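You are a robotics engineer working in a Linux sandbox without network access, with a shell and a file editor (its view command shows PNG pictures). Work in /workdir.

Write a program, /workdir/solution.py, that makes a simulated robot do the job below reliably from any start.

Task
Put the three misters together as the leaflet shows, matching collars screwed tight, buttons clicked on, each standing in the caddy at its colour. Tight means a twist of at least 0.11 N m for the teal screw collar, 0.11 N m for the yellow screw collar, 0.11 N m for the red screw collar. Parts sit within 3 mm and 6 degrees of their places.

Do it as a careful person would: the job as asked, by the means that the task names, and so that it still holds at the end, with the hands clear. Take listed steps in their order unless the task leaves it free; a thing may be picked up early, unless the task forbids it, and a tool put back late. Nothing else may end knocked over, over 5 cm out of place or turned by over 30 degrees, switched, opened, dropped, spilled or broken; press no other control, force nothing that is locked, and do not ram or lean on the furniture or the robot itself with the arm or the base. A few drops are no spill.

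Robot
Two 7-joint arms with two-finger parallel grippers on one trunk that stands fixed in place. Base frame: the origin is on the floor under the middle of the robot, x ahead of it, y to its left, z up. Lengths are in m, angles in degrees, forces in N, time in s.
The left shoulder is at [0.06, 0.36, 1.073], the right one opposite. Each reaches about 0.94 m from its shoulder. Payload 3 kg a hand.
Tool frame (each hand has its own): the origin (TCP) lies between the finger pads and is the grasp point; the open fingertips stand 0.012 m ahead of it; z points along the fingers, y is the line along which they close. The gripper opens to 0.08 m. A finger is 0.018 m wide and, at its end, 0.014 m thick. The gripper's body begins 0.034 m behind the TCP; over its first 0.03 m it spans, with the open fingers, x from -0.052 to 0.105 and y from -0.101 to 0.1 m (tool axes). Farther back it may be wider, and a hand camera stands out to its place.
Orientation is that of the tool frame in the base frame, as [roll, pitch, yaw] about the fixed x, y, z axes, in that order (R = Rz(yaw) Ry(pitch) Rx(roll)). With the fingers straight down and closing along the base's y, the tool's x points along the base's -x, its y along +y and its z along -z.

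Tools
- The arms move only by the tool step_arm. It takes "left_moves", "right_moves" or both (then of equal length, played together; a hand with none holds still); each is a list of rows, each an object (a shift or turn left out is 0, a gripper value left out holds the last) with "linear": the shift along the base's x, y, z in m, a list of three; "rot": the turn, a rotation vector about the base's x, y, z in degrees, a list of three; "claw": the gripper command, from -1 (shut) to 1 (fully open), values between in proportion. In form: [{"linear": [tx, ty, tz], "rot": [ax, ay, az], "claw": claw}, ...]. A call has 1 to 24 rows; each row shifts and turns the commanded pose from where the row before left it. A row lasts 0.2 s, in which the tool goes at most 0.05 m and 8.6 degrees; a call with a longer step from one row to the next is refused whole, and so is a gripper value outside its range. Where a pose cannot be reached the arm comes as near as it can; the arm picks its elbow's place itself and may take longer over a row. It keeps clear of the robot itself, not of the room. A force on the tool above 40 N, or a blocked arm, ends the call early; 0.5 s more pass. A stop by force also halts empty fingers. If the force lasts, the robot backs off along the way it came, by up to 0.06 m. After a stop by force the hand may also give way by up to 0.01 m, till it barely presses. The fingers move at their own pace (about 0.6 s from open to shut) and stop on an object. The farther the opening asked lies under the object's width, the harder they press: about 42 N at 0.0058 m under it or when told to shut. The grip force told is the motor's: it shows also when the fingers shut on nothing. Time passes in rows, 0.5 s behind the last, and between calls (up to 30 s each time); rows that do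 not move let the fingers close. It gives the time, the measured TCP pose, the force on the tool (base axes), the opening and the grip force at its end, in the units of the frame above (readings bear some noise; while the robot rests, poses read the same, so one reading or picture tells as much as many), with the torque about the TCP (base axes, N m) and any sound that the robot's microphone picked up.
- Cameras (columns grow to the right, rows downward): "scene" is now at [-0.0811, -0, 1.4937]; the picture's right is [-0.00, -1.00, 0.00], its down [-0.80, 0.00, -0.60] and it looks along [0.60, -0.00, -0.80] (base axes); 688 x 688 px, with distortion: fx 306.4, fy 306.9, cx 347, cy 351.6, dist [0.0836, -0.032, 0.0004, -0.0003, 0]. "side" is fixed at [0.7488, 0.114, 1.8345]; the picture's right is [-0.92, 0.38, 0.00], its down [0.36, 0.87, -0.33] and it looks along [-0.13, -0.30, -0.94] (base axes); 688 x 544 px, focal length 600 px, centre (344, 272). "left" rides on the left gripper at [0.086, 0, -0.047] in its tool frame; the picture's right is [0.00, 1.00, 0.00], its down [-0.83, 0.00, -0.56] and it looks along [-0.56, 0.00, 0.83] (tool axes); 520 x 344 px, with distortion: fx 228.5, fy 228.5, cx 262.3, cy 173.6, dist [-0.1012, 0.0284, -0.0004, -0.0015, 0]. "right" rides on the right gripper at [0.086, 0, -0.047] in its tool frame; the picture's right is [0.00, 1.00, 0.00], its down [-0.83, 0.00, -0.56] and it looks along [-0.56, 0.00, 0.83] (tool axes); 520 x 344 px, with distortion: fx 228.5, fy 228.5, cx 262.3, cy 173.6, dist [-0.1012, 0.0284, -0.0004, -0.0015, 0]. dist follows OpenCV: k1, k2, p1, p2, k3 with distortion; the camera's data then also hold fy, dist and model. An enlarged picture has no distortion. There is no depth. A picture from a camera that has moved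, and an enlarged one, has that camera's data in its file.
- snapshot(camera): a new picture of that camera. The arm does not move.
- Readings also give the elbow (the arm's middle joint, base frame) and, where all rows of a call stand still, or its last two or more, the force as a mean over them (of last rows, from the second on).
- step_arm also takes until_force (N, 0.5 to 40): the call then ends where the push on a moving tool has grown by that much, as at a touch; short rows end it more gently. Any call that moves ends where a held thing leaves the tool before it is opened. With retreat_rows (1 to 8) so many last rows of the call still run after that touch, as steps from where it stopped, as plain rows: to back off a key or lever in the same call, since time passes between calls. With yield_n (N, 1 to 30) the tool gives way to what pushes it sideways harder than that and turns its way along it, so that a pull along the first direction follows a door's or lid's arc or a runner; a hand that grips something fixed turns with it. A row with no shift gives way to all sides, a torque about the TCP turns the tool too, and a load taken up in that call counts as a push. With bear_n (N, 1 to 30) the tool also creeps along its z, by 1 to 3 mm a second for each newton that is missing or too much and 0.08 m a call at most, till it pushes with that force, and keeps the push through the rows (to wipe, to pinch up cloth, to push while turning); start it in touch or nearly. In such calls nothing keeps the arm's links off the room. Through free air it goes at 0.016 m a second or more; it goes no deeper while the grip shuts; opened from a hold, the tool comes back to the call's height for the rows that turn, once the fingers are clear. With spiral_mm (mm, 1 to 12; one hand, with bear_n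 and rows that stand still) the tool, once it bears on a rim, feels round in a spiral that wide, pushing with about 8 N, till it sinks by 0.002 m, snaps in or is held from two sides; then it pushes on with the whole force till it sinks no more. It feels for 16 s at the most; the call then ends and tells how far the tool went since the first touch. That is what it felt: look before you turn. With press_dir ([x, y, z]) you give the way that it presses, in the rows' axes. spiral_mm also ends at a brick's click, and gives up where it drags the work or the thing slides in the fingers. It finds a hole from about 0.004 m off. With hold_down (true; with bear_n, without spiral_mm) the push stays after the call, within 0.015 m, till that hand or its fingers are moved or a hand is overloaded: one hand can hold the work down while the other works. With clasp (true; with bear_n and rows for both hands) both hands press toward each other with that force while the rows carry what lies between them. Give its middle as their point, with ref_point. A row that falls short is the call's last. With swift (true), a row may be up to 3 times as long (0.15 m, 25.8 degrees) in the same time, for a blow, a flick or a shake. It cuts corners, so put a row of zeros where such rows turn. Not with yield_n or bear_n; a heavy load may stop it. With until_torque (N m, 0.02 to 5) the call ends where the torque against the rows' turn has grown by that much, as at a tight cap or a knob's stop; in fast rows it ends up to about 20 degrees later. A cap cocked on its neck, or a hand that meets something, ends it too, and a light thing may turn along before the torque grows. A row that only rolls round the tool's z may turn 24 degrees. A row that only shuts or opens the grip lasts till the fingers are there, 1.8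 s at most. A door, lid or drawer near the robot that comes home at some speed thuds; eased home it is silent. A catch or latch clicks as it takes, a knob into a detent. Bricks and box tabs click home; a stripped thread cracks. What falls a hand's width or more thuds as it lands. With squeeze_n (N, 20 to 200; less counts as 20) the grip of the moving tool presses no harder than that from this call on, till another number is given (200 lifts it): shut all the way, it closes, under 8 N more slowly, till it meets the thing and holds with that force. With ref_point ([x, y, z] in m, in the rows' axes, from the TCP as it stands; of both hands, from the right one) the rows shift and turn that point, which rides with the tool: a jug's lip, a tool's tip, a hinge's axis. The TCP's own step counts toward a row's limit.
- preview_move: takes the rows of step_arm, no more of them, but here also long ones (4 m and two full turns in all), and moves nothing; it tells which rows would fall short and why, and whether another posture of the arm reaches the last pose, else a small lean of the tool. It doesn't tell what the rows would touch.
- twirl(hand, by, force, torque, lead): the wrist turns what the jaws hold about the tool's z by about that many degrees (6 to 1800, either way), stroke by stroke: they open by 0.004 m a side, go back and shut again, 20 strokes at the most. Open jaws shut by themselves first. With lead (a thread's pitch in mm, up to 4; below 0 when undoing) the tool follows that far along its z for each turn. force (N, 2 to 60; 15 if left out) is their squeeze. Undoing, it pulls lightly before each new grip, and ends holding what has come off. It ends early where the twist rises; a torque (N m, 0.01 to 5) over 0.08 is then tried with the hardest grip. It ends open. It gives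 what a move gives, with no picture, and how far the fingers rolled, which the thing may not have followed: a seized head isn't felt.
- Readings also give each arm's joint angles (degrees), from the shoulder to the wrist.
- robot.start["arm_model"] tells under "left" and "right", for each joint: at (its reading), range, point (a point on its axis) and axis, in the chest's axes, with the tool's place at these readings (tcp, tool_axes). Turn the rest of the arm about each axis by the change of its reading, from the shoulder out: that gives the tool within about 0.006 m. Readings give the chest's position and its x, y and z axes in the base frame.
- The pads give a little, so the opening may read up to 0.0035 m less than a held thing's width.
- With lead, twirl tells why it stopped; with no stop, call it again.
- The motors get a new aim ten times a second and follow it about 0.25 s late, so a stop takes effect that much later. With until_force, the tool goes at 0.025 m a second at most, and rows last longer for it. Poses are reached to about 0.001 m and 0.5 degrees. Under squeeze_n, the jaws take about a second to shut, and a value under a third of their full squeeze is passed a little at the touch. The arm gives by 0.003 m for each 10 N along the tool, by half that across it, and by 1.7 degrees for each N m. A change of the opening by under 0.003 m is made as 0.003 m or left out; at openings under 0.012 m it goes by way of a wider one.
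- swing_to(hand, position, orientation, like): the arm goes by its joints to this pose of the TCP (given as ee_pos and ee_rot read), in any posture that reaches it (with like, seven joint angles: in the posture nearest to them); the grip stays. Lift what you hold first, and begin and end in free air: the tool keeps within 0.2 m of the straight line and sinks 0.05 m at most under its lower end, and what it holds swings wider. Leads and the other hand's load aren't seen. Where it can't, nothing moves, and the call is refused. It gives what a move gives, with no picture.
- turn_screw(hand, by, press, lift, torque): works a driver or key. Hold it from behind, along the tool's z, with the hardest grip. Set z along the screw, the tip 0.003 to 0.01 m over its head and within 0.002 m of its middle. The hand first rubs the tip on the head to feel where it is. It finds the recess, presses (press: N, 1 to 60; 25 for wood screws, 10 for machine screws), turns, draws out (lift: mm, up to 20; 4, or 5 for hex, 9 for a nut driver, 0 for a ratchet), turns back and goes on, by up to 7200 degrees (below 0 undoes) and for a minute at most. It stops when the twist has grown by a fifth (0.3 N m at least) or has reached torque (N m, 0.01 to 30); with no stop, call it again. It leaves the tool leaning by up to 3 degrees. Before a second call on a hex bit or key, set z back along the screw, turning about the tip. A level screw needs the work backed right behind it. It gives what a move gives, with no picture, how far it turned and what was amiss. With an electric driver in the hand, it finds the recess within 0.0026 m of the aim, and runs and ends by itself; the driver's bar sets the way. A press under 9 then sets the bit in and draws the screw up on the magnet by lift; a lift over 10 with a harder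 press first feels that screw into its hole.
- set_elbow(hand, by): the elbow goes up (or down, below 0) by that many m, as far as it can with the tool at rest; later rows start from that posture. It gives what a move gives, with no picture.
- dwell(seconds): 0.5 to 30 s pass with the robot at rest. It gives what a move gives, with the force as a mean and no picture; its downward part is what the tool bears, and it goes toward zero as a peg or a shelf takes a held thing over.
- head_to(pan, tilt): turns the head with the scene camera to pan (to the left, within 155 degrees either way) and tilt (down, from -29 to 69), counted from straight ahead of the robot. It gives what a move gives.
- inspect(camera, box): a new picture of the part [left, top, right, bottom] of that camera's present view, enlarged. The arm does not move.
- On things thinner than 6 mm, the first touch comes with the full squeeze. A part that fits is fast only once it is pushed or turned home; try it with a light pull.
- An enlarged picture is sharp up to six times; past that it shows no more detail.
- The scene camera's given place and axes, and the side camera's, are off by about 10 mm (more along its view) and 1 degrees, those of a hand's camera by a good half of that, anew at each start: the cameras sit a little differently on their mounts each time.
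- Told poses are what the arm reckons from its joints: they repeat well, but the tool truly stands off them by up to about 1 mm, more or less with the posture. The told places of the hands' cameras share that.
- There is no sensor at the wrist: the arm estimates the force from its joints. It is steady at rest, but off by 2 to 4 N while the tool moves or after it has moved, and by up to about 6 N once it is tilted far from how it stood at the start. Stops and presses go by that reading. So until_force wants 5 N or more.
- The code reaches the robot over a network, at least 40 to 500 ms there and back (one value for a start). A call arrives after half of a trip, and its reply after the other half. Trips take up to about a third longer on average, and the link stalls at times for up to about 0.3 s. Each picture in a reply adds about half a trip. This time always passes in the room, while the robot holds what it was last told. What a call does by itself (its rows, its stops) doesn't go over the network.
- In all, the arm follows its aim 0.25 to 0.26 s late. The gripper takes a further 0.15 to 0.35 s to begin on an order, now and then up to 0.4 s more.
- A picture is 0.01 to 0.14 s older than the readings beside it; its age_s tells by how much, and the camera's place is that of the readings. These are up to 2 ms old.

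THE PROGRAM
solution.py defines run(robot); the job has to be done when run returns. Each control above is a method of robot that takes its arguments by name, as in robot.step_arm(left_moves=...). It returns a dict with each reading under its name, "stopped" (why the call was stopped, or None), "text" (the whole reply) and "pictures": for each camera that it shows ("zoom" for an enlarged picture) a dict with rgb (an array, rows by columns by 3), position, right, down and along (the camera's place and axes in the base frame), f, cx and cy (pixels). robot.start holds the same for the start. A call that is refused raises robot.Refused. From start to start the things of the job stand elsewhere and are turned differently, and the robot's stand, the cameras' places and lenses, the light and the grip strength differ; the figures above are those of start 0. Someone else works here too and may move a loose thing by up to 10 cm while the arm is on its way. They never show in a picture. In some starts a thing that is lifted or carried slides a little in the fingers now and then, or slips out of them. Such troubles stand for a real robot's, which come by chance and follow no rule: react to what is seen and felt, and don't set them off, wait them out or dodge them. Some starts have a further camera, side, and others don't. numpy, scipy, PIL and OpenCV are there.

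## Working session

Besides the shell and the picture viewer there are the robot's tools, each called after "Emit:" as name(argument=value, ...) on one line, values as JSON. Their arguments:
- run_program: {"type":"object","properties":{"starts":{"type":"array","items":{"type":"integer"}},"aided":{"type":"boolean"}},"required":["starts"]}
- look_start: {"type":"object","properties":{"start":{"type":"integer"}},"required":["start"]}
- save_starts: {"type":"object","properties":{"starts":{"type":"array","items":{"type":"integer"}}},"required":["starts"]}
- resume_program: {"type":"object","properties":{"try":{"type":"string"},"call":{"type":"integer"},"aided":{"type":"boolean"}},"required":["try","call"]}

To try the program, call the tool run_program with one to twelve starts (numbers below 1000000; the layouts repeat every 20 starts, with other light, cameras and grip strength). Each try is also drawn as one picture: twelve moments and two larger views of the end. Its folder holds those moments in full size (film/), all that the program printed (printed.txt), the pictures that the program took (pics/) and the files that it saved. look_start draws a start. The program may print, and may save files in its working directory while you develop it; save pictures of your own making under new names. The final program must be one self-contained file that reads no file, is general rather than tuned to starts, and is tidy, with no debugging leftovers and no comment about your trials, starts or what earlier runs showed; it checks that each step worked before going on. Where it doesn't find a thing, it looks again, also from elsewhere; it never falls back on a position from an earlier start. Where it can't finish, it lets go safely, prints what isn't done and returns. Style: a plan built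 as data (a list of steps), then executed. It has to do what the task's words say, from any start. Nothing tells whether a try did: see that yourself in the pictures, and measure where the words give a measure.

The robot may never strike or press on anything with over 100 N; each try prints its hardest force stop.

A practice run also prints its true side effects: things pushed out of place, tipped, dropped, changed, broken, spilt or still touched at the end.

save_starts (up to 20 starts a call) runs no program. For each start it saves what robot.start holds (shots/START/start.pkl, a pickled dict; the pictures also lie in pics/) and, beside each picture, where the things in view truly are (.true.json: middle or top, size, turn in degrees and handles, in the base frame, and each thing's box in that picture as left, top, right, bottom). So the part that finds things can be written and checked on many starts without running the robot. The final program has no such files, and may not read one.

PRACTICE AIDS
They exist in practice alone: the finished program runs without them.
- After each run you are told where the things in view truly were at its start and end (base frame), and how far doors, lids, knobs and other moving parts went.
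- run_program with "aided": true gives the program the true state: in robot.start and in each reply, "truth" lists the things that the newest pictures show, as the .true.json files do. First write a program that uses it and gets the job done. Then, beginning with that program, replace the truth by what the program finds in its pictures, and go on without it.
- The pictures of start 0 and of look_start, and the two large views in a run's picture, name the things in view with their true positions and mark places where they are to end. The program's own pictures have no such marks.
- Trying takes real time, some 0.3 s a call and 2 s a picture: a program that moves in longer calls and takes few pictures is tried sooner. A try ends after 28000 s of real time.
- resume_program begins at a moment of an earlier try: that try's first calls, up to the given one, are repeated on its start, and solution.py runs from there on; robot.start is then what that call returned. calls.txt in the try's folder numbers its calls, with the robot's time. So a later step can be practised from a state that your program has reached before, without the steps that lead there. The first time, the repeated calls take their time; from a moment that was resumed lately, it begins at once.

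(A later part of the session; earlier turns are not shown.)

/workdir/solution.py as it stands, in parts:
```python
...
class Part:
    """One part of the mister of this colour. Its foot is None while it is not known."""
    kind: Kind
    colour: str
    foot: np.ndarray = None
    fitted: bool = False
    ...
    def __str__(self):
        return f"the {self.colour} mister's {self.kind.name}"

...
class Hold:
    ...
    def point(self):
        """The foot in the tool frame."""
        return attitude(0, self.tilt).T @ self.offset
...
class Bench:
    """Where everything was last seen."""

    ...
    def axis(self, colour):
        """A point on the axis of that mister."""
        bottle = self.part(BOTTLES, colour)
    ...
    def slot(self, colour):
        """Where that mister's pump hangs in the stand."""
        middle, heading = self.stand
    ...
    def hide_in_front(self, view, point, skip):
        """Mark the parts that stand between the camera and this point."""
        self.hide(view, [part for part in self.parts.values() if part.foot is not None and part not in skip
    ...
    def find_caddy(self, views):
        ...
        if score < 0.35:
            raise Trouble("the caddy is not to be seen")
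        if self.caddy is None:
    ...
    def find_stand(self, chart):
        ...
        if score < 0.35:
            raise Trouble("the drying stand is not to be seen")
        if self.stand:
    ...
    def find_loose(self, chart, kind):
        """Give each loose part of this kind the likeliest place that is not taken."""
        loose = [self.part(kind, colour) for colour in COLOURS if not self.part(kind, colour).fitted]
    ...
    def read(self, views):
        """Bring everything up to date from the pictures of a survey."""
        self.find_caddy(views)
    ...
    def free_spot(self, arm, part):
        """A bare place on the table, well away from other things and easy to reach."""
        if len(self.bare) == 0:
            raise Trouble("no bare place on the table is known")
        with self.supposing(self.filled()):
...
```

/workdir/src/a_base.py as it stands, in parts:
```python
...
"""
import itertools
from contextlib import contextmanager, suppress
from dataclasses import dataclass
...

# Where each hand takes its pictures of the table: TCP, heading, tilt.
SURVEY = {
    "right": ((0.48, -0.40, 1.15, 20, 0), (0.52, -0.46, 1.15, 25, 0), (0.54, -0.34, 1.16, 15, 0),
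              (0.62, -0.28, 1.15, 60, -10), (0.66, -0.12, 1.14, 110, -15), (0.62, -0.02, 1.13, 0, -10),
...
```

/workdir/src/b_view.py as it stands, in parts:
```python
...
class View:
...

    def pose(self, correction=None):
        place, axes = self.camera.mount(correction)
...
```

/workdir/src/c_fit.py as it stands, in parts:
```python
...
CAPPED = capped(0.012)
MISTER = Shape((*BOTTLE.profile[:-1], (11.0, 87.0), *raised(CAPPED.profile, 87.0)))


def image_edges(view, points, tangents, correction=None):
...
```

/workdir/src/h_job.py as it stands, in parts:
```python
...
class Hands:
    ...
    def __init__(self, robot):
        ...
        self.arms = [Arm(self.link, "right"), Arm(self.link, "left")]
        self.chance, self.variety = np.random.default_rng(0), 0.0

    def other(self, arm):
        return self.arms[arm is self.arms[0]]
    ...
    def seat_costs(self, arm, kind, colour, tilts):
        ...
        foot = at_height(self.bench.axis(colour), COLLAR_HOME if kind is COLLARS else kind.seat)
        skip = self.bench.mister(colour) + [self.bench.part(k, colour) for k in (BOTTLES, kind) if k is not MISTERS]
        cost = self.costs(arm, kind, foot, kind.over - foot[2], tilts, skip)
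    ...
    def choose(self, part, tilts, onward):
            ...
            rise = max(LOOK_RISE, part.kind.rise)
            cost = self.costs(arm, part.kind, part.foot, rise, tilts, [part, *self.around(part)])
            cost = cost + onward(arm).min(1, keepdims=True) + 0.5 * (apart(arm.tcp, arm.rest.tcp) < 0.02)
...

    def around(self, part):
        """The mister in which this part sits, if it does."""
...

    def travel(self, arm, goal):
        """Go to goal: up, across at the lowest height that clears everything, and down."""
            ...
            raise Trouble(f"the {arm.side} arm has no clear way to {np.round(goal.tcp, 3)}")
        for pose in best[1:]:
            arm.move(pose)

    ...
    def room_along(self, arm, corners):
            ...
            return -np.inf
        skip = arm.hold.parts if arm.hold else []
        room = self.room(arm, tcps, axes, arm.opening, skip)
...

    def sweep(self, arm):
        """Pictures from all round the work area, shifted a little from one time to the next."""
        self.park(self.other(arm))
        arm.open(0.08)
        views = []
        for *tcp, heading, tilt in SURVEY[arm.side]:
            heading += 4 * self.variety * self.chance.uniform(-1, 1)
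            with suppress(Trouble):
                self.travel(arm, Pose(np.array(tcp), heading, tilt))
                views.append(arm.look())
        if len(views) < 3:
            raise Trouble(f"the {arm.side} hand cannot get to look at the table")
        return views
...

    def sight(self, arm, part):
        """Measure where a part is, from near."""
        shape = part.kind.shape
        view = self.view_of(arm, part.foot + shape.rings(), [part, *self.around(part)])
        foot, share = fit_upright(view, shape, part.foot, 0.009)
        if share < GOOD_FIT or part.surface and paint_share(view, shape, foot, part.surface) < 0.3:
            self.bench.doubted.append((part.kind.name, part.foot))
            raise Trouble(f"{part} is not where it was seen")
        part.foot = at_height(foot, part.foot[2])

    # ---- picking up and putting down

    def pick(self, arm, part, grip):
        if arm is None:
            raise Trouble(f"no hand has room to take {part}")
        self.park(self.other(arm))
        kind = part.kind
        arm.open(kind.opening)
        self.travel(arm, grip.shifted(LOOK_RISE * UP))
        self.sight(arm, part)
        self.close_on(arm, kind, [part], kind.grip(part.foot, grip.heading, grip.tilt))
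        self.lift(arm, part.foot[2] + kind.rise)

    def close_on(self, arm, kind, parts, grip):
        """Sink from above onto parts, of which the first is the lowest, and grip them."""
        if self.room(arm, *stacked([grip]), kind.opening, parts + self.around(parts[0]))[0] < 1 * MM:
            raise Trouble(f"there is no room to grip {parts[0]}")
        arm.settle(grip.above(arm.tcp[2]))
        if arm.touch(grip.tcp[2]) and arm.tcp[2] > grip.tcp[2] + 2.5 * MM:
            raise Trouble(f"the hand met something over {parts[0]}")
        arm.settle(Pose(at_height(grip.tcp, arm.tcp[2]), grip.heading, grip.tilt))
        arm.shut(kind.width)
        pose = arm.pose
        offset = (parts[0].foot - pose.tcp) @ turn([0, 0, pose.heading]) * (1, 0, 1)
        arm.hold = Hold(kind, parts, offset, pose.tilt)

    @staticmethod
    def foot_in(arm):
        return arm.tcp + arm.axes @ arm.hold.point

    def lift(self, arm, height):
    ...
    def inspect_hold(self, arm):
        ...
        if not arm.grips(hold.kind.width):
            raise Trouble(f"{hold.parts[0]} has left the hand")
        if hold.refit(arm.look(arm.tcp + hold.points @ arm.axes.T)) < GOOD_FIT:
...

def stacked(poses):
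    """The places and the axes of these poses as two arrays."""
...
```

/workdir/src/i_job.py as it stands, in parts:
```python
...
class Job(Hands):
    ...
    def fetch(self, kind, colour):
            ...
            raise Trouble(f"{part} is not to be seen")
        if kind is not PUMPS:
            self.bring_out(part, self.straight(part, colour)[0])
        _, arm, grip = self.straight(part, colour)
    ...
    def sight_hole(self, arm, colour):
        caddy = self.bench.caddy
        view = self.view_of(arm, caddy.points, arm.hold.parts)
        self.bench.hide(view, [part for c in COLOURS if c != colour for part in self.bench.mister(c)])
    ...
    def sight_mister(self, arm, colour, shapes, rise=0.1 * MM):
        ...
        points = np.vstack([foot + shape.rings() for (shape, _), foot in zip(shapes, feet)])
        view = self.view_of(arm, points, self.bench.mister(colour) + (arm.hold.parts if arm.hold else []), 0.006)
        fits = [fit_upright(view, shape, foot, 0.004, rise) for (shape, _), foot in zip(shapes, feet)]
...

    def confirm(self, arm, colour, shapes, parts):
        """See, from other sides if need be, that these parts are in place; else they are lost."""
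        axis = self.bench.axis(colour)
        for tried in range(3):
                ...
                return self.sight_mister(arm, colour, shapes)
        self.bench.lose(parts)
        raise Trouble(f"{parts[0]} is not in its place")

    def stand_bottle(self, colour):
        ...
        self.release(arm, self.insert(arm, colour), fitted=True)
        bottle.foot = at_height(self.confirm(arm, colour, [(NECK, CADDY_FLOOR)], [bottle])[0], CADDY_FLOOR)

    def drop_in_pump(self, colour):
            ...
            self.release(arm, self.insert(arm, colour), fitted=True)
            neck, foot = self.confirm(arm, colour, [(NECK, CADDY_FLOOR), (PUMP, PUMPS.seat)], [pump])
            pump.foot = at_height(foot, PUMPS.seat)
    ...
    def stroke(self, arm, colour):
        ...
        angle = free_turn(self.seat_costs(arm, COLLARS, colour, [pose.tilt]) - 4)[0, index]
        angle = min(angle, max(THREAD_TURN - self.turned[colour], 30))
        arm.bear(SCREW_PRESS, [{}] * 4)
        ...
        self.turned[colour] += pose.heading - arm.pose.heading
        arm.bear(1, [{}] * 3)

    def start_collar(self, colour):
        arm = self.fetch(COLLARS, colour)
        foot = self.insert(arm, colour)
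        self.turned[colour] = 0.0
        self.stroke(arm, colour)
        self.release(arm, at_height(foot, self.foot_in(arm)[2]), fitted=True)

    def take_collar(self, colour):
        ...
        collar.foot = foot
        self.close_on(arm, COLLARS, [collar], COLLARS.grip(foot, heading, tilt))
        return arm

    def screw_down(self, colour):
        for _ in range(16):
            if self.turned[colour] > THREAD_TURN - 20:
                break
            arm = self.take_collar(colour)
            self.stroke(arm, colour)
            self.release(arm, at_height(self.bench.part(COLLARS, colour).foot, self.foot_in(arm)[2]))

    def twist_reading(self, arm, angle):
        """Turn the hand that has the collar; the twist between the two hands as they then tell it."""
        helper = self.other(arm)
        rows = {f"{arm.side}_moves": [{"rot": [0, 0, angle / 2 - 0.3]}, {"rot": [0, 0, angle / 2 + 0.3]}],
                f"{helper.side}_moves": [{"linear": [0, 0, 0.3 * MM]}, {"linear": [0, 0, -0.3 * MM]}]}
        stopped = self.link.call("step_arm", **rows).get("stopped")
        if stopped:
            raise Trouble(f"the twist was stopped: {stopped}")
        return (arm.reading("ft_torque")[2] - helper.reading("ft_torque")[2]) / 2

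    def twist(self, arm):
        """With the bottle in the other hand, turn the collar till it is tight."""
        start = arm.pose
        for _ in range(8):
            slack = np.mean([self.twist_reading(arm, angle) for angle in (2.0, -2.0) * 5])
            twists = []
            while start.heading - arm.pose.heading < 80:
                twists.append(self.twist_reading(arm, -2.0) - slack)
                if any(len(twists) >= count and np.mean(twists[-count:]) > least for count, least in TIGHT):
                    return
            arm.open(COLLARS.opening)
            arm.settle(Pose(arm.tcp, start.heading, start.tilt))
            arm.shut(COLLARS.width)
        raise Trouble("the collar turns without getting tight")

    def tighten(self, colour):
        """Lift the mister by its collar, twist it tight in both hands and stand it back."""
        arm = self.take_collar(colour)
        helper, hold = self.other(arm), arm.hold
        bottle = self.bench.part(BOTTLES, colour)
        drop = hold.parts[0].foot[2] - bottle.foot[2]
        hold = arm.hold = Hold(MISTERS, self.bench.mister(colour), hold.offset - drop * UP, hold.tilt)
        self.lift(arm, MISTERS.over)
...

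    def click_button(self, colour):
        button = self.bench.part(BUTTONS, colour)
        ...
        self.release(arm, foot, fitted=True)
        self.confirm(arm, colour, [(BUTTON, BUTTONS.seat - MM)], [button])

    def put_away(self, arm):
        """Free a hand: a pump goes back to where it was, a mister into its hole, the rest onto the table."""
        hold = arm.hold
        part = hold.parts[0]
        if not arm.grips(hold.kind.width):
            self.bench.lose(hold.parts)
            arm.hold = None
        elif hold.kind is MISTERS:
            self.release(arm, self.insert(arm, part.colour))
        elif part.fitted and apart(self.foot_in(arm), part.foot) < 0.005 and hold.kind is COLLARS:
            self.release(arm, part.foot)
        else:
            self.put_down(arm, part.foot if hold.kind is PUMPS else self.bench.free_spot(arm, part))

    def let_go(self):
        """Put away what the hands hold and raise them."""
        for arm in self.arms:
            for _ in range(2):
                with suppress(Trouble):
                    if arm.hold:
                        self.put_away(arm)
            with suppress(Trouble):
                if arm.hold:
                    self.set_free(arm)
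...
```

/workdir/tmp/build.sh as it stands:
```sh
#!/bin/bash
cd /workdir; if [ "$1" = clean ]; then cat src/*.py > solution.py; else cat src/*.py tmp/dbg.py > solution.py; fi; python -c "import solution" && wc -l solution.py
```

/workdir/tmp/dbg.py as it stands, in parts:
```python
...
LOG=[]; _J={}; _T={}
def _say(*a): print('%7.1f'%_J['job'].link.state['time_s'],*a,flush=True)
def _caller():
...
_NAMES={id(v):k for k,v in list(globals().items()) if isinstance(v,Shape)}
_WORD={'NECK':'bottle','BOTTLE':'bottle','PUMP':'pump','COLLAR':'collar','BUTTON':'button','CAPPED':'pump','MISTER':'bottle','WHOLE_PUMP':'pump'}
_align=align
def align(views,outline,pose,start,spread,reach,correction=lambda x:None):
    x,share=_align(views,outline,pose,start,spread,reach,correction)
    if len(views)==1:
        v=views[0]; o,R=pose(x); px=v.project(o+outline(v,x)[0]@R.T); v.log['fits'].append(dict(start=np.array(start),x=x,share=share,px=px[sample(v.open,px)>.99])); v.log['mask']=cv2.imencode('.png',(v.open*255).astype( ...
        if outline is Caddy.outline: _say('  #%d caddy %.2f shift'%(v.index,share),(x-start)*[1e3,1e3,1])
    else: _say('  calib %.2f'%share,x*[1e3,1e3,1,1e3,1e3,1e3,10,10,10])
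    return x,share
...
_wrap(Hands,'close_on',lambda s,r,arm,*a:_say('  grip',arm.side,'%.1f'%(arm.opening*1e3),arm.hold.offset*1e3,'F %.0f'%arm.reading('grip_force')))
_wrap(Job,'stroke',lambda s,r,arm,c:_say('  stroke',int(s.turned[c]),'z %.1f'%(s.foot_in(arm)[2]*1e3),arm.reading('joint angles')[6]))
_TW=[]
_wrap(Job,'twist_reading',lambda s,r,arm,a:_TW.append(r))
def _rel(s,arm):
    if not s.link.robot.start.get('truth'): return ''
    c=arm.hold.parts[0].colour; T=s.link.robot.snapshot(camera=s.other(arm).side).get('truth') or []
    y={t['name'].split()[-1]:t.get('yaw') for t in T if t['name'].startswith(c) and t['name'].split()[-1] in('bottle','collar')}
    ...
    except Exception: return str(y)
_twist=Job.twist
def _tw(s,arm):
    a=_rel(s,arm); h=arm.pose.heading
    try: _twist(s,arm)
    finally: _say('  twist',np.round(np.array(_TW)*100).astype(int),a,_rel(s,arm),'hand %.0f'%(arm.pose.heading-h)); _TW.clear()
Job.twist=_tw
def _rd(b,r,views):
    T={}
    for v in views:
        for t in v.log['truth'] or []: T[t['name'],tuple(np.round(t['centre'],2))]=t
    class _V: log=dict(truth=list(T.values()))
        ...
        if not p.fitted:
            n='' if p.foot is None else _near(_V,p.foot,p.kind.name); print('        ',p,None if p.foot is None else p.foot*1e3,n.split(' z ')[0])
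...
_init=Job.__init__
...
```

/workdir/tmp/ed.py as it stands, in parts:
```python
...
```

```bash
cd /workdir && cp -r src tmp/src_020 && cat > src/g_bench.py <<'EOF'


# ---------------------------------------------------------------------------- what is on the table

@dataclass(frozen=True)
class Kind:
    """A kind of part. Over, near and seat are heights of its foot on the way to its place."""
    name: str
    shape: Shape        # as it shows where it waits
    whole: Shape        # as it shows in the hand
    width: float        # where it is gripped
    tips: float         # the height of the fingertips over its foot
    rise: float         # the lift that takes it clear of where it waits
    over: float         # clear above its place
    near: float         # just before it can touch
    seat: float         # where it comes to rest
    play: float         # a touch further than this from the seat is something else

    @property
    def opening(self):
        return self.width + 0.011

    def grip(self, foot, heading, tilt):
        return Pose(foot + (self.tips + finger_drop(tilt)) * UP, heading, tilt)


def finger_drop(tilt):
    """How far the fingertips reach below the TCP."""
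    return 0.0123 * np.cos(np.radians(tilt)) + 0.0088 * abs(np.sin(np.radians(tilt)))


BOTTLES = Kind("bottle", BOTTLE, BOTTLE, 0.022, 0.0867, 0.03, TABLE + 0.052, TABLE + 0.038, CADDY_FLOOR, 0.007)
PUMPS = Kind("pump", PUMP, WHOLE_PUMP, 0.012, 0.0037, 0.105, TABLE + 0.214, TABLE + 0.142, TABLE + 0.107, 0.007)
COLLARS = Kind("collar", COLLAR, COLLAR, 0.029, 0.003, 0.03, TABLE + 0.150, TABLE + 0.121, TABLE + 0.100, 0.0035)
BUTTONS = Kind("button", BUTTON, BUTTON, 0.016, 0.003, 0.03, TABLE + 0.152, TABLE + 0.137, TABLE + 0.124, 0.0035)
MISTERS = Kind("body", SHOULDERS, MISTER, 0.029, 0.090, 0.044, TABLE + 0.052, TABLE + 0.038, CADDY_FLOOR, 0.007)
COLLAR_HOME = TABLE + 0.095


@dataclass(eq=False)
class Part:
    """One part of the mister of this colour. Its foot is None while it is not known.

    Once the collar is screwed down, the bottle stands for all three as the mister's body.
    """
    kind: Kind
    colour: str
    foot: np.ndarray = None
    fitted: bool = False
    last_seen: np.ndarray = None

    @property
    def surface(self):
        return {"pump": "speck", "button": "dark"}.get(self.kind.name, self.colour)

    def lose(self, place):
        self.foot, self.fitted, self.last_seen = None, False, place

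    def __str__(self):
        return f"the {self.colour} mister's {self.kind.name}"


@dataclass
class Hold:
    """How a hand holds a part: the foot's offset from the TCP at the tilt that keeps it upright."""
    part: Part
    offset: np.ndarray
    tilt: float

    @property
    def kind(self):
        return self.part.kind

    def pose(self, foot, heading):
        return Pose(foot - turn([0, 0, heading]) @ self.offset, heading, self.tilt)

    @property
    def point(self):
        """The foot in the tool frame."""
        return attitude(0, self.tilt).T @ self.offset

    @property
    def points(self):
        """Points all over the part, in the tool frame."""
        return (self.offset + self.kind.whole.rings().reshape(-1, 3)) @ attitude(0, self.tilt)

    def refit(self, view):
        """Measure in a picture how the part sits in the fingers, in which it may have slid."""
        def pose(x):
            axes = view.axes @ (turn([x[4], 0, 0]) @ attitude(0, x[3])).T
            return view.tcp + axes @ x[:3], axes

        best = (-1.0, None, 0.0)
        for slide in np.array([(0, 0, 0), (0, 0, -4), (-4, 0, -2), (4, 0, -2), (0, 0, -8)]) * MM:
            x, share = align([view], lambda v, x: self.kind.whole.outline(v, *pose(x)), pose,
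                             (*self.offset + slide, self.tilt, 0), (2 * MM, 0.4 * MM, 2 * MM, 2.0, 0.4), 0.004)
            merit = share - 0.04 * slide.any()
            if merit > best[0]:
                best = (merit, x, share)
            if share > 0.9:
                break
        _, x, share = best
        if share > FAIR_FIT:
            self.offset, self.tilt = attitude(0, x[3]) @ view.axes.T @ (pose(x)[0] - view.tcp), x[3]
        return share


class Bench:
    """Where everything was last seen."""

    def __init__(self):
        self.caddy = self.stand = self.leaflet = None
        self.parts = {(kind, colour): Part(kind, colour)
                      for kind in (BOTTLES, PUMPS, COLLARS, BUTTONS) for colour in COLOURS}
        self.bare, self.elbow_room = np.zeros((0, 3)), np.zeros(0)
        self.doubted, self.kept_clear = [], []

    def part(self, kind, colour):
        return self.parts[BOTTLES if kind is MISTERS else kind, colour]

    @property
    def known(self):
        return [part for part in self.parts.values() if part.foot is not None]

    def loose(self, *kinds):
        return [part for part in self.known if part.kind in kinds and not part.fitted]

    def mister(self, colour):
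        return [part for part in self.known if part.fitted and part.colour == colour]

    def around(self, point):
        """The parts that are fitted on the upright through this point."""
        return [part for part in self.known if part.fitted and apart(part.foot, point) < 0.012]

    def join(self, colour):
        self.part(BOTTLES, colour).kind = MISTERS
        self.part(PUMPS, colour).foot = self.part(COLLARS, colour).foot = None

    def axis(self, colour):
        """A point on the axis of that mister."""
        bottle = self.part(BOTTLES, colour)
        return bottle.foot if bottle.fitted else self.caddy.hole(colour)

    def slot(self, colour):
        """Where that mister's pump hangs in the stand."""
        middle, heading = self.stand
        return at_height(middle + (COLOURS.index(colour) - 1) * PUMP_PITCH * level(heading), TABLE + STAND_SIZE[2])

    def fixtures(self):
        blocks = leaflet_blocks(*self.leaflet) if self.leaflet else []
        if self.caddy:
            blocks.append(Block(self.caddy.middle - HOLE_BACK * level(self.caddy.heading + 90),
                                TABLE + CADDY_SIZE[2], 0.0, np.array(CADDY_SIZE[:2]) / 2, self.caddy.heading))
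        if self.stand:
            middle, heading = self.stand
            blocks += [Block(middle, TABLE + height, 0.002, (STAND_SIZE[0] / 2, width / 2), heading)
                       for width, height in ((STAND_SIZE[1], 0.012), (STAND_TOP_WIDTH, STAND_SIZE[2]))]
        return blocks

    def blocks(self, skip=()):
        return self.fixtures() + [block for part in self.known if part not in skip
                                  for block in round_blocks(part.kind.shape, part.foot)]

    def filled(self):
        """Where the bottles and the pumps will be in the end."""
        return {part: at_height(self.caddy.hole(part.colour), part.kind.seat) for part in self.loose(BOTTLES, PUMPS)}

    @contextmanager
    def supposing(self, feet):
        """For planning ahead: these parts count as being at these places, or as gone."""
        real = {part: part.foot for part in feet}
        for part, foot in feet.items():
            part.foot = foot
        try:
            yield
        finally:
            for part, foot in real.items():
                part.foot = foot

    @staticmethod
    def hide(view, parts):
        for part in parts:
            view.cover(part.foot + part.kind.shape.rings().reshape(-1, 3))

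    def hide_in_front(self, view, point, skip):
        """Mark the parts that stand between the camera and this point."""
        self.hide(view, [part for part in self.known if part not in skip and apart(part.foot, point) > 0.015
                         and apart(part.foot, view.eye) < apart(point, view.eye)])

    def find_caddy(self, views):
        chart = Chart(views)
        score, middle, heading = chart.caddy()
        if score < 0.35:
            raise Trouble("the caddy is not to be seen")
        if self.caddy is None:
            self.caddy = Caddy(middle, *chart.dabs(middle, heading))
        elif apart(middle, self.caddy.middle) > 0.008 or abs(wrap(2 * (heading - self.caddy.heading))) > 12:
            self.move_caddy([*middle[:2], self.caddy.heading + wrap(2 * (heading - self.caddy.heading)) / 2])

    def move_caddy(self, numbers):
        holes = {colour: self.caddy.hole(colour) for colour in COLOURS}
        self.caddy.place(numbers)
        for colour in COLOURS:
            for part in self.mister(colour):
                part.foot = part.foot + self.caddy.hole(colour) - holes[colour]

    def find_stand(self, chart):
        score, middle, heading = chart.stand()
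        if score < 0.35:
            raise Trouble("the drying stand is not to be seen")
        if self.stand:
            heading = self.stand[1] + wrap(2 * (heading - self.stand[1])) / 2
        self.stand = middle, heading
        for colour in COLOURS:
            if not self.part(PUMPS, colour).fitted:
                self.part(PUMPS, colour).foot = self.slot(colour)

    def find_tall_things(self, views):
        chart, self.leaflet = Chart(views), None
        self.find_stand(chart)
        self.find_loose(chart, BOTTLES)
        cloud = feature_cloud(views)
        unknown = np.min([block.beside(cloud) for block in self.blocks()], 0) > 0.012
        self.leaflet = find_leaflet(cloud[unknown], self.caddy.middle)

    def unfitted(self, *kinds):
        return [self.part(kind, colour) for kind in kinds for colour in COLOURS if not self.part(kind, colour).fitted]

    def find_loose(self, chart, kind):
        """Give each loose part of this kind the likeliest place that is not taken."""
        for part in self.unfitted(kind):
            part.foot = None
        for part in self.unfitted(kind):
            score = chart.likeness(kind.name, part.colour)
            score -= np.maximum(np.linalg.norm(chart.grid[..., :2] - self.caddy.middle[:2], axis=2) - 0.36, 0) * 3
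            for block in self.blocks():
                score[block.beside(chart.grid) < 0.6 * kind.shape.radius] = -1
            for surface, place in self.doubted:
                score -= 0.3 * (surface == part.surface) * (Block(place, 0).beside(chart.grid) < 0.012)
            best, place = chart.peaks(score, 1)[0]
            part.foot = place if best > 0.2 else None

    def read(self, views):
        """Bring everything up to date from the pictures of a survey."""
        self.find_caddy(views)
        chart = Chart(views)
        self.find_stand(chart)
        for part in self.unfitted(COLLARS, BUTTONS):
            part.foot = None
        self.find_loose(chart, BOTTLES)
        views = [view.copy() for view in views]
        for view in views:
            self.hide(view, [part for part in self.known if part.kind in (BOTTLES, MISTERS)])
        chart = Chart(views)
        self.find_loose(chart, COLLARS)
        self.find_loose(chart, BUTTONS)
        self.find_bare(chart)

    def find_bare(self, chart):
        """The bare places on the table, and how far each is from tall things that are not the job's."""
        strange = chart.ring(chart.layer("pale", 0.08), 0, 0.015) < 0.12
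        for block in self.blocks():
            strange &= block.beside(chart.grid) > 0.03
        distance = cv2.distanceTransform((~strange).astype(np.uint8), cv2.DIST_L2, 5) * chart.CELL
        bare = chart.ring(chart.layer("pale", 0.0), 0, 0.04)[::6, ::6] > 0.85
        self.bare, self.elbow_room = chart.grid[::6, ::6][bare] + TABLE * UP, distance[::6, ::6][bare]

    def free_spot(self, arm, part):
        """A bare place on the table, well away from other things and easy to reach."""
        if len(self.bare) == 0:
            raise Trouble("no bare place on the table is known")
        with self.supposing(self.filled()):
            later = self.blocks([part])
        room = np.min([block.beside(self.bare) - 0.4 * min(block.top - TABLE, 0.1)
                       for block in self.blocks([part]) + later + self.kept_clear], 0)
        far = np.max([np.linalg.norm(self.bare - at_height(self.caddy.middle, TABLE), axis=1) - 0.2,
                      np.linalg.norm(self.bare - at_height(arm.shoulder, TABLE), axis=1) - 0.68], 0)
        room = np.minimum(room, self.elbow_room - 0.11)
        return self.bare[(np.minimum(room, 0.05) - 0.3 * np.maximum(far, 0)).argmax()]
EOF
cat > tmp/e4.py <<'EOF'
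import sys; sys.path.insert(0,'tmp')
from ed import *
sub('src/c_fit.py','''MISTER = Shape((*BOTTLE.profile[:-1], (11.0, 87.0), *raised(CAPPED.profile, 87.0)))
''','''MISTER = Shape((*BOTTLE.profile[:-1], (11.0, 87.0), *raised(CAPPED.profile, 87.0)))
SHOULDERS = Shape((NECK.profile[0], *MISTER.profile[2:]), cut=True)
''')
sub('src/a_base.py','import itertools\n','import copy\nimport itertools\n')
cut('src/a_base.py','TIGHT =','\n\n# Where each','TIGHT = 0.18                # N m: the 0.11 asked, and a margin for the noise of the readings')
sub('src/b_view.py','''    def pose(self, correction=None):''','''    def copy(self):
        """The same picture, in which other things can be marked as hidden."""
        twin = copy.copy(self)
        twin.open = self.open.copy()
        return twin

    def pose(self, correction=None):''')
H='src/h_job.py'
sub(H,'''        self.chance, self.variety = np.random.default_rng(0), 0.0
''','''        self.chance, self.variety = np.random.default_rng(0), 0.0
        self.views = []
''')
sub(H,'''        skip = self.bench.mister(colour) + [self.bench.part(k, colour) for k in (BOTTLES, kind) if k is not MISTERS]''','''        skip = self.bench.mister(colour) + [self.bench.part(kind, colour)]''')
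sub(H,'[part, *self.around(part)]','[part, *self.bench.around(part.foot)]',0)
cut(H,'    def around(self','    def travel','')
sub(H,'skip = arm.hold.parts if arm.hold else []','skip = [arm.hold.part] if arm.hold else []')
sub(H,'''        for pose in best[1:]:
            arm.move(pose)''','''        for pose in best[1:]:
            arm.move(pose, 0.025 if arm.hold else 0.04)''')
sub(H,'''        views = []
        for arm in self.arms:
            own = self.sweep(arm)
            if not arm.camera.calibrated:
                self.calibrate(arm, own)
            views += own
        self.bench.read(views)''','''        views = []
        for arm in self.arms:
            own = self.sweep(arm)
            if not arm.camera.calibrated:
                self.calibrate(arm, own)
            views += own
        self.bench.read(views)
        self.views = views''')
sub(H,'''    def sweep(self, arm):
        """Pictures from all round the work area, shifted a little from one time to the next."""''','''    def sweep(self, arm, points=None):
        """Pictures from all round, of the work area or of these points, a little different each time."""''')
sub(H,'views.append(arm.look())','views.append(arm.look(points, 0.03))')
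cut(H,'    def sight(self','def stacked','''    def sight(self, arm, part):
        """Measure where a part is, from near."""
        shape = part.kind.shape
        view = self.view_of(arm, part.foot + shape.rings(), [part])
        foot, share = fit_upright(view, shape, part.foot, 0.009)
        painted = part.kind is PUMPS or paint_share(view, shape, foot, part.surface) > 0.25
        if share < (FAIR_FIT if part.fitted else GOOD_FIT) or not painted:
            self.bench.doubted.append((part.surface, part.foot))
            raise Trouble(f"{part} is not where it was seen")
        part.foot = at_height(foot, part.foot[2])

    # ---- picking up and putting down

    def pick(self, arm, part, grip):
        if arm is None:
            raise Trouble(f"no hand has room to take {part}")
        self.park(self.other(arm))
        kind, part.last_seen = part.kind, part.foot
        arm.open(kind.opening)
        self.travel(arm, grip.shifted(LOOK_RISE * UP))
        self.sight(arm, part)
        self.close_on(arm, part, kind.grip(part.foot, grip.heading, grip.tilt))
        part.fitted = False
        self.lift(arm, part.foot[2] + kind.rise)

    def close_on(self, arm, part, grip, lean=0.0):
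        """Sink onto a part and grip it. It leans by so many degrees along the hand's heading."""
        if self.room(arm, *stacked([grip]), part.kind.opening, [part, *self.bench.around(part.foot)])[0] < 1 * MM:
            raise Trouble(f"there is no room to grip {part}")
        arm.settle(grip.above(arm.tcp[2]))
        if arm.touch(grip.tcp[2]) and arm.tcp[2] > grip.tcp[2] + 2.5 * MM:
            raise Trouble(f"the hand met something over {part}")
        arm.settle(Pose(at_height(grip.tcp, arm.tcp[2]), grip.heading, grip.tilt))
        arm.shut(part.kind.width)
        tilt = arm.pose.tilt + lean
        arm.hold = Hold(part, attitude(0, tilt) @ arm.axes.T @ (part.foot - arm.tcp) * (1, 0, 1), tilt)

    @staticmethod
    def foot_in(arm):
        return arm.tcp + arm.axes @ arm.hold.point

    def lift(self, arm, height):
        """Raise what is held till its foot is at this height."""
        arm.move(arm.pose.shifted((height - self.foot_in(arm)[2]) * UP), 0.015)

    @staticmethod
    def inspect_hold(arm):
        hold = arm.hold
        if not arm.grips(hold.kind.width):
            raise Trouble(f"{hold.part} has left the hand")
        if hold.refit(arm.look(arm.tcp + hold.points @ arm.axes.T)) < 0.3:
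            raise Trouble(f"{hold.part} does not sit in the fingers as it should")

    def lower(self, arm, heading, stops):
        """Lower what is held, with its foot through these places. True if it rests at the last."""
        hold = arm.hold
        for foot in stops:
            last = foot is stops[-1]
            goal = hold.pose(foot, heading)
            arm.settle(Pose(at_height(goal.tcp, arm.tcp[2]), heading, hold.tilt), hold.point)
            if arm.touch(goal.tcp[2] - 5 * MM * last):
                break
        if not arm.grips(hold.kind.width):
            raise Trouble(f"{hold.part} has left the hand")
        return -4.0 * MM < self.foot_in(arm)[2] - stops[-1][2] < hold.kind.play

    @staticmethod
    def release(arm, foot, fitted=False):
        """Let go of what is held, whose foot now rests at this place, and rise."""
        part, arm.hold = arm.hold.part, None
        part.foot, part.fitted, part.last_seen = foot, fitted, foot
        arm.open(part.kind.opening)
        arm.move(arm.pose.shifted(LOOK_RISE * UP), 0.015)

    @staticmethod
    def best_heading(arm, foot, costs):
        headings = arm.headings(foot)
        cost = costs[0] + np.abs(headings - arm.pose.heading) / 500
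        if not np.isfinite(cost.min()):
            raise Trouble(f"the {arm.side} hand has no room at {np.round(foot, 3)}")
        return headings[cost.argmin()]

    def put_down(self, arm, foot):
        """Stand what is held on a free place."""
        hold, rise = arm.hold, arm.hold.kind.rise
        costs = self.costs(arm, hold.kind, foot, rise, [hold.tilt], [hold.part, *self.bench.around(foot)])
        heading = self.best_heading(arm, foot, costs)
        self.travel(arm, hold.pose(foot + rise * UP, heading))
        self.inspect_hold(arm)
        if not self.lower(arm, heading, [foot + rise / 3 * UP, foot]):
            raise Trouble(f"{hold.part} met something on the way down")
        self.release(arm, foot)

    def set_free(self, arm):
        """Sink as far as the hand has room or till what it holds rests on something, and open."""
        part, pose, arm.hold = arm.hold.part, arm.pose, None
        part.lose(arm.tcp)
        if arm.opening > 2 * MM:
            depths = np.arange(0, pose.tcp[2] - TABLE, 4 * MM)
            room = self.room(arm, *stacked([pose.shifted(-depth * UP) for depth in depths]), part.kind.opening, ())
            arm.touch(pose.tcp[2] - depths[max(np.argmax(room < 2 * MM) - 1, 0)])
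            arm.open(part.kind.opening)


''')
J='src/i_job.py'
sub(J,'view = self.view_of(arm, caddy.points, arm.hold.parts)','view = self.view_of(arm, caddy.points, [arm.hold.part])')
sub(J,'self.bench.mister(colour) + (arm.hold.parts if arm.hold else []), 0.006)','[arm.hold.part] if arm.hold else [], 0.006)')
sub(J,'{hold.parts[0]}','{hold.part}',0)
sub(J,'''    def confirm(self, arm, colour, shapes, parts):
        """See, from other sides if need be, that these parts are in place; else they are lost."""
        axis = self.bench.axis(colour)''','''    def confirm(self, arm, part, shapes):
        """See, from other sides if need be, that a part is in its place; else it is lost."""
        colour, axis = part.colour, part.foot''')
sub(J,'''        self.bench.lose(parts)
        raise Trouble(f"{parts[0]} is not in its place")''','''        part.lose(axis)
        raise Trouble(f"{part} is not in its place")''')
sub(J,'self.confirm(arm, colour, [(NECK, CADDY_FLOOR)], [bottle])','self.confirm(arm, bottle, [(NECK, CADDY_FLOOR)])')
sub(J,'self.confirm(arm, colour, [(NECK, CADDY_FLOOR), (PUMP, PUMPS.seat)], [pump])','self.confirm(arm, pump, [(NECK, CADDY_FLOOR), (PUMP, PUMPS.seat)])')
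sub(J,'self.confirm(arm, colour, [(BUTTON, BUTTONS.seat - MM)], [button])','self.confirm(arm, button, [(BUTTON, BUTTONS.seat - MM)])')
sub(J,'self.close_on(arm, COLLARS, [collar], COLLARS.grip(foot, heading, tilt))','self.close_on(arm, collar, COLLARS.grip(foot, heading, tilt))')
sub(J,'angle = min(angle, max(THREAD_TURN - self.turned[colour], 30))','angle = min(angle, max(THREAD_TURN - self.turned[colour], 60))')
sub(J,'''        arm.bear(1, [{}] * 3)

    def start_collar''','''        arm.bear(1, [{}] * 3)
        self.release(arm, self.foot_in(arm), fitted=True)

    def start_collar''')
sub(J,'''        foot = self.insert(arm, colour)
        self.turned[colour] = 0.0
        self.stroke(arm, colour)
        self.release(arm, at_height(foot, self.foot_in(arm)[2]), fitted=True)
''','''        collar = arm.hold.part
        collar.foot, collar.fitted = self.insert(arm, colour), True
        self.stroke(arm, colour)
''')
sub(J,'''    def start_collar(self, colour):
        arm''','''    def start_collar(self, colour):
        if self.bench.part(COLLARS, colour).fitted:
            return
        arm''')
cut(J,'    def screw_down','    def click_button','''    def screw_down(self, colour):
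        """Turn a collar stroke by stroke till it has run down its thread."""
        collar = self.bench.part(COLLARS, colour)
        for _ in range(20):
            self.stroke(self.take_collar(colour), colour)
            if self.turned[colour] > THREAD_TURN - 20 and collar.foot[2] < COLLAR_HOME + 2 * MM:
                return self.bench.join(colour)
        raise Trouble(f"{collar} does not run down its thread")

    def twist(self, arm):
        """Turn the collar against the bottle in the other hand till it is tight.

        The torque readings drift while the arms move but are steady at rest, so the twist
        is measured as the change in them when the other hand lets go of the bottle.
        """
        def reading():
            return (arm.reading("ft_torque")[2] - helper.reading("ft_torque")[2]) / 2

        helper, start, proofs = self.other(arm), arm.pose, 0
        for _ in range(60):
            helper.shut(2 * BOTTLE.radius)
            if start.heading - arm.pose.heading > 75:
                arm.open(COLLARS.opening)
                arm.settle(Pose(arm.tcp, start.heading, start.tilt))
                arm.shut(COLLARS.width)
            if arm.step([{"rot": [0, 0, -5]}]).get("stopped") or not arm.grips(COLLARS.width):
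                raise Trouble("the collar could not be twisted")
            held = reading()
            helper.open(2 * BOTTLE.radius + 0.008)
            proofs += held - reading() > TIGHT
            if proofs == 2:
                return
        raise Trouble("the collar turns without getting tight")

    def twist_in_both_hands(self, arm):
        """Hold the mister up, bring the other hand to its bottle, twist, and take that hand away."""
        helper, hold = self.other(arm), arm.hold
        meeting = hold.pose(np.array([0.55, 0.05 * arm.sign, TABLE + 0.245]), -30 * arm.sign)
        self.travel(arm, meeting)
        self.inspect_hold(arm)
        arm.settle(hold.pose(self.foot_in(arm), meeting.heading))
        heading = 70 * arm.sign
        body = Pose(self.foot_in(arm) + 0.028 * UP - 0.003 * level(heading), heading, 90.0)
        way = [helper.rest, Pose(np.array([0.55, 0.35 * helper.sign, 1.15]), heading, 30.0),
               body.shifted(-0.15 * level(heading)), body.shifted(-0.04 * level(heading))]
        helper.open(0.08)
        passed = []
        try:
            for pose in way:
                helper.move(pose)
                passed.append(pose)
            helper.settle(body)
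            self.twist(arm)
        finally:
            helper.open(0.08)
            for pose in passed[::-1]:
                helper.move(pose)

    def tighten(self, colour):
        """Lift the mister by its collar, twist it tight and stand it back."""
        body = self.bench.part(MISTERS, colour)
        arm = self.fetch(MISTERS, colour)
        self.twist_in_both_hands(arm)
        self.release(arm, self.insert(arm, colour), fitted=True)
        body.foot = at_height(self.confirm(arm, body, [(CAPPED, COLLAR_HOME)])[0], CADDY_FLOOR)

''')
cut(J,'    def put_away',None,'''    def put_away(self, arm):
        """Free a hand: a mister goes into its hole, a pump back to where it was, the rest onto the table."""
        part = arm.hold.part
        if part.fitted:
            self.release(arm, part.foot, fitted=True)
        elif part.kind is MISTERS:
            self.release(arm, self.insert(arm, part.colour), fitted=True)
        else:
            self.put_down(arm, part.foot if part.kind is PUMPS else self.bench.free_spot(arm, part))

    def let_go(self):
        """Put away what the hands hold and raise them."""
        for arm in self.arms:
            for _ in range(2):
                with suppress(Trouble):
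                    if arm.hold and arm.grips(arm.hold.kind.width):
                        self.put_away(arm)
            with suppress(Trouble):
                if arm.hold:
                    self.set_free(arm)
                arm.open(min(arm.opening + 0.008, 0.08))
                arm.move(arm.pose.above(TABLE + 0.16), 0.02)
''')
sub(J,'''        if kind is not PUMPS:
            self.bring_out''','''        if kind not in (PUMPS, MISTERS):
            self.bring_out''')
# dev hooks
D='tmp/dbg.py'
sub(D,"def _say(*a): print('%7.1f'%_J['job'].link.state['time_s'],*a,flush=True)","_OUT=open('log.txt','w') if __name__!='solution' else None\ndef print(*a,**k): __import__('builtins').print(*a,file=_OUT,flush=True)\ndef _say(*a): print('%7.1f'%_J['job'].link.state['time_s'],*a)")
cut(D,"_TW=[]","def _rel","_TW=[]\n")
sub(D,"arm.hold.parts[0].colour","arm.hold.part.colour")
cut(D,"_twist=Job.twist","def _rd","""_twist=Job.twist
def _tw(s,arm):
    a=_rel(s,arm); h=arm.pose.heading; helper=s.other(arm); op=helper.open
    def rd(): return (arm.reading('ft_torque')[2]-helper.reading('ft_torque')[2])/2
    def o(w): b=rd(); op(w); _TW.append(b-rd())
    helper.open=o
    try: _twist(s,arm)
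    finally: del helper.open; _say('  twist',np.round(np.array(_TW)*100).astype(int),a,_rel(s,arm),'hand %.0f'%(arm.pose.heading-h)); _TW.clear()
Job.twist=_tw
""")
sub(D,"'z %.1f'%(s.foot_in(arm)[2]*1e3),arm.reading('joint angles')[6]","'z %.1f'%(s.bench.part(COLLARS,c).foot[2]*1e3),arm.reading('joint angles')[6]")
cut(D,"def _lose","_init=Job","""def _lose(p,r,place):
    j=_J['job']; _say('LOST',p,place*1e3,[round(a.opening*1e3,1) for a in j.arms])
    if j.link.robot.start.get('truth'):
        for t in j.link.robot.snapshot(camera='scene').get('truth') or []:
            if p.kind.name.replace('body','bottle') in t['name']: print('       ',t['name'],np.array(t['centre'])*1e3,t.get('foot_top_z'),t.get('tilt'))
_wrap(Part,'lose',_lose)
""")
sub(D,"'WHOLE_PUMP':'pump'}","'WHOLE_PUMP':'pump','SHOULDERS':'bottle'}")
sub(D,"_near(_V,p.foot,p.kind.name)","_near(_V,p.foot,p.kind.name.replace('body','bottle'))")
sub(D,"except Exception: _tb.print_exc(file=_sys.stdout)","except Exception: print(_tb.format_exc())")
sub(D,"""    if len(views)==1:
        v=views[0]""","""    if len(views)==1 and hasattr(views[0],'log'):
        v=views[0]""")
sub(D,"    else: _say('  calib","    elif len(x)==9: _say('  calib")
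EOF
python tmp/e4.py && tmp/build.sh && cat tmp/off2.py && grep -n "parts\b" src/i_job.py src/h_job.py | head
```

```text
1892 solution.py
import pickle,glob,sys,os,numpy as np,cv2,time
np.set_printoptions(precision=2,suppress=True,linewidth=200)
def source(parts=None):
    return ''.join(open(f).read() for f in sorted(glob.glob('/workdir/src/*.py')) if parts is None or os.path.basename(f)[0] in parts)
def load(run,S):
    L=pickle.load(open(run+'/log.pkl','rb')); cams={}; out=[]
    for P in L:
        h=P['cam']; p,R=P['left'] if h=='left' else P['right_']
        if h not in cams: cams[h]=S['Camera'](P,p,R)
        v=S['View'](P,cams[h],p,R,P['open'][h=='right']); v.tag=P['tag']; v.hand=h; out.append(v)
    return cams,out
def survey(s,S):
    d=glob.glob(f'/workdir/runs/01[67]_start{s}')[0]
    T={}
    for t in pickle.load(open(d+'/truth.pkl','rb')): T.setdefault(t['name'],[]).append(t)
    return *load(d,S),T
src/i_job.py:43:        """Bring out the small parts that the bottles would shut in once they are in the caddy."""
```

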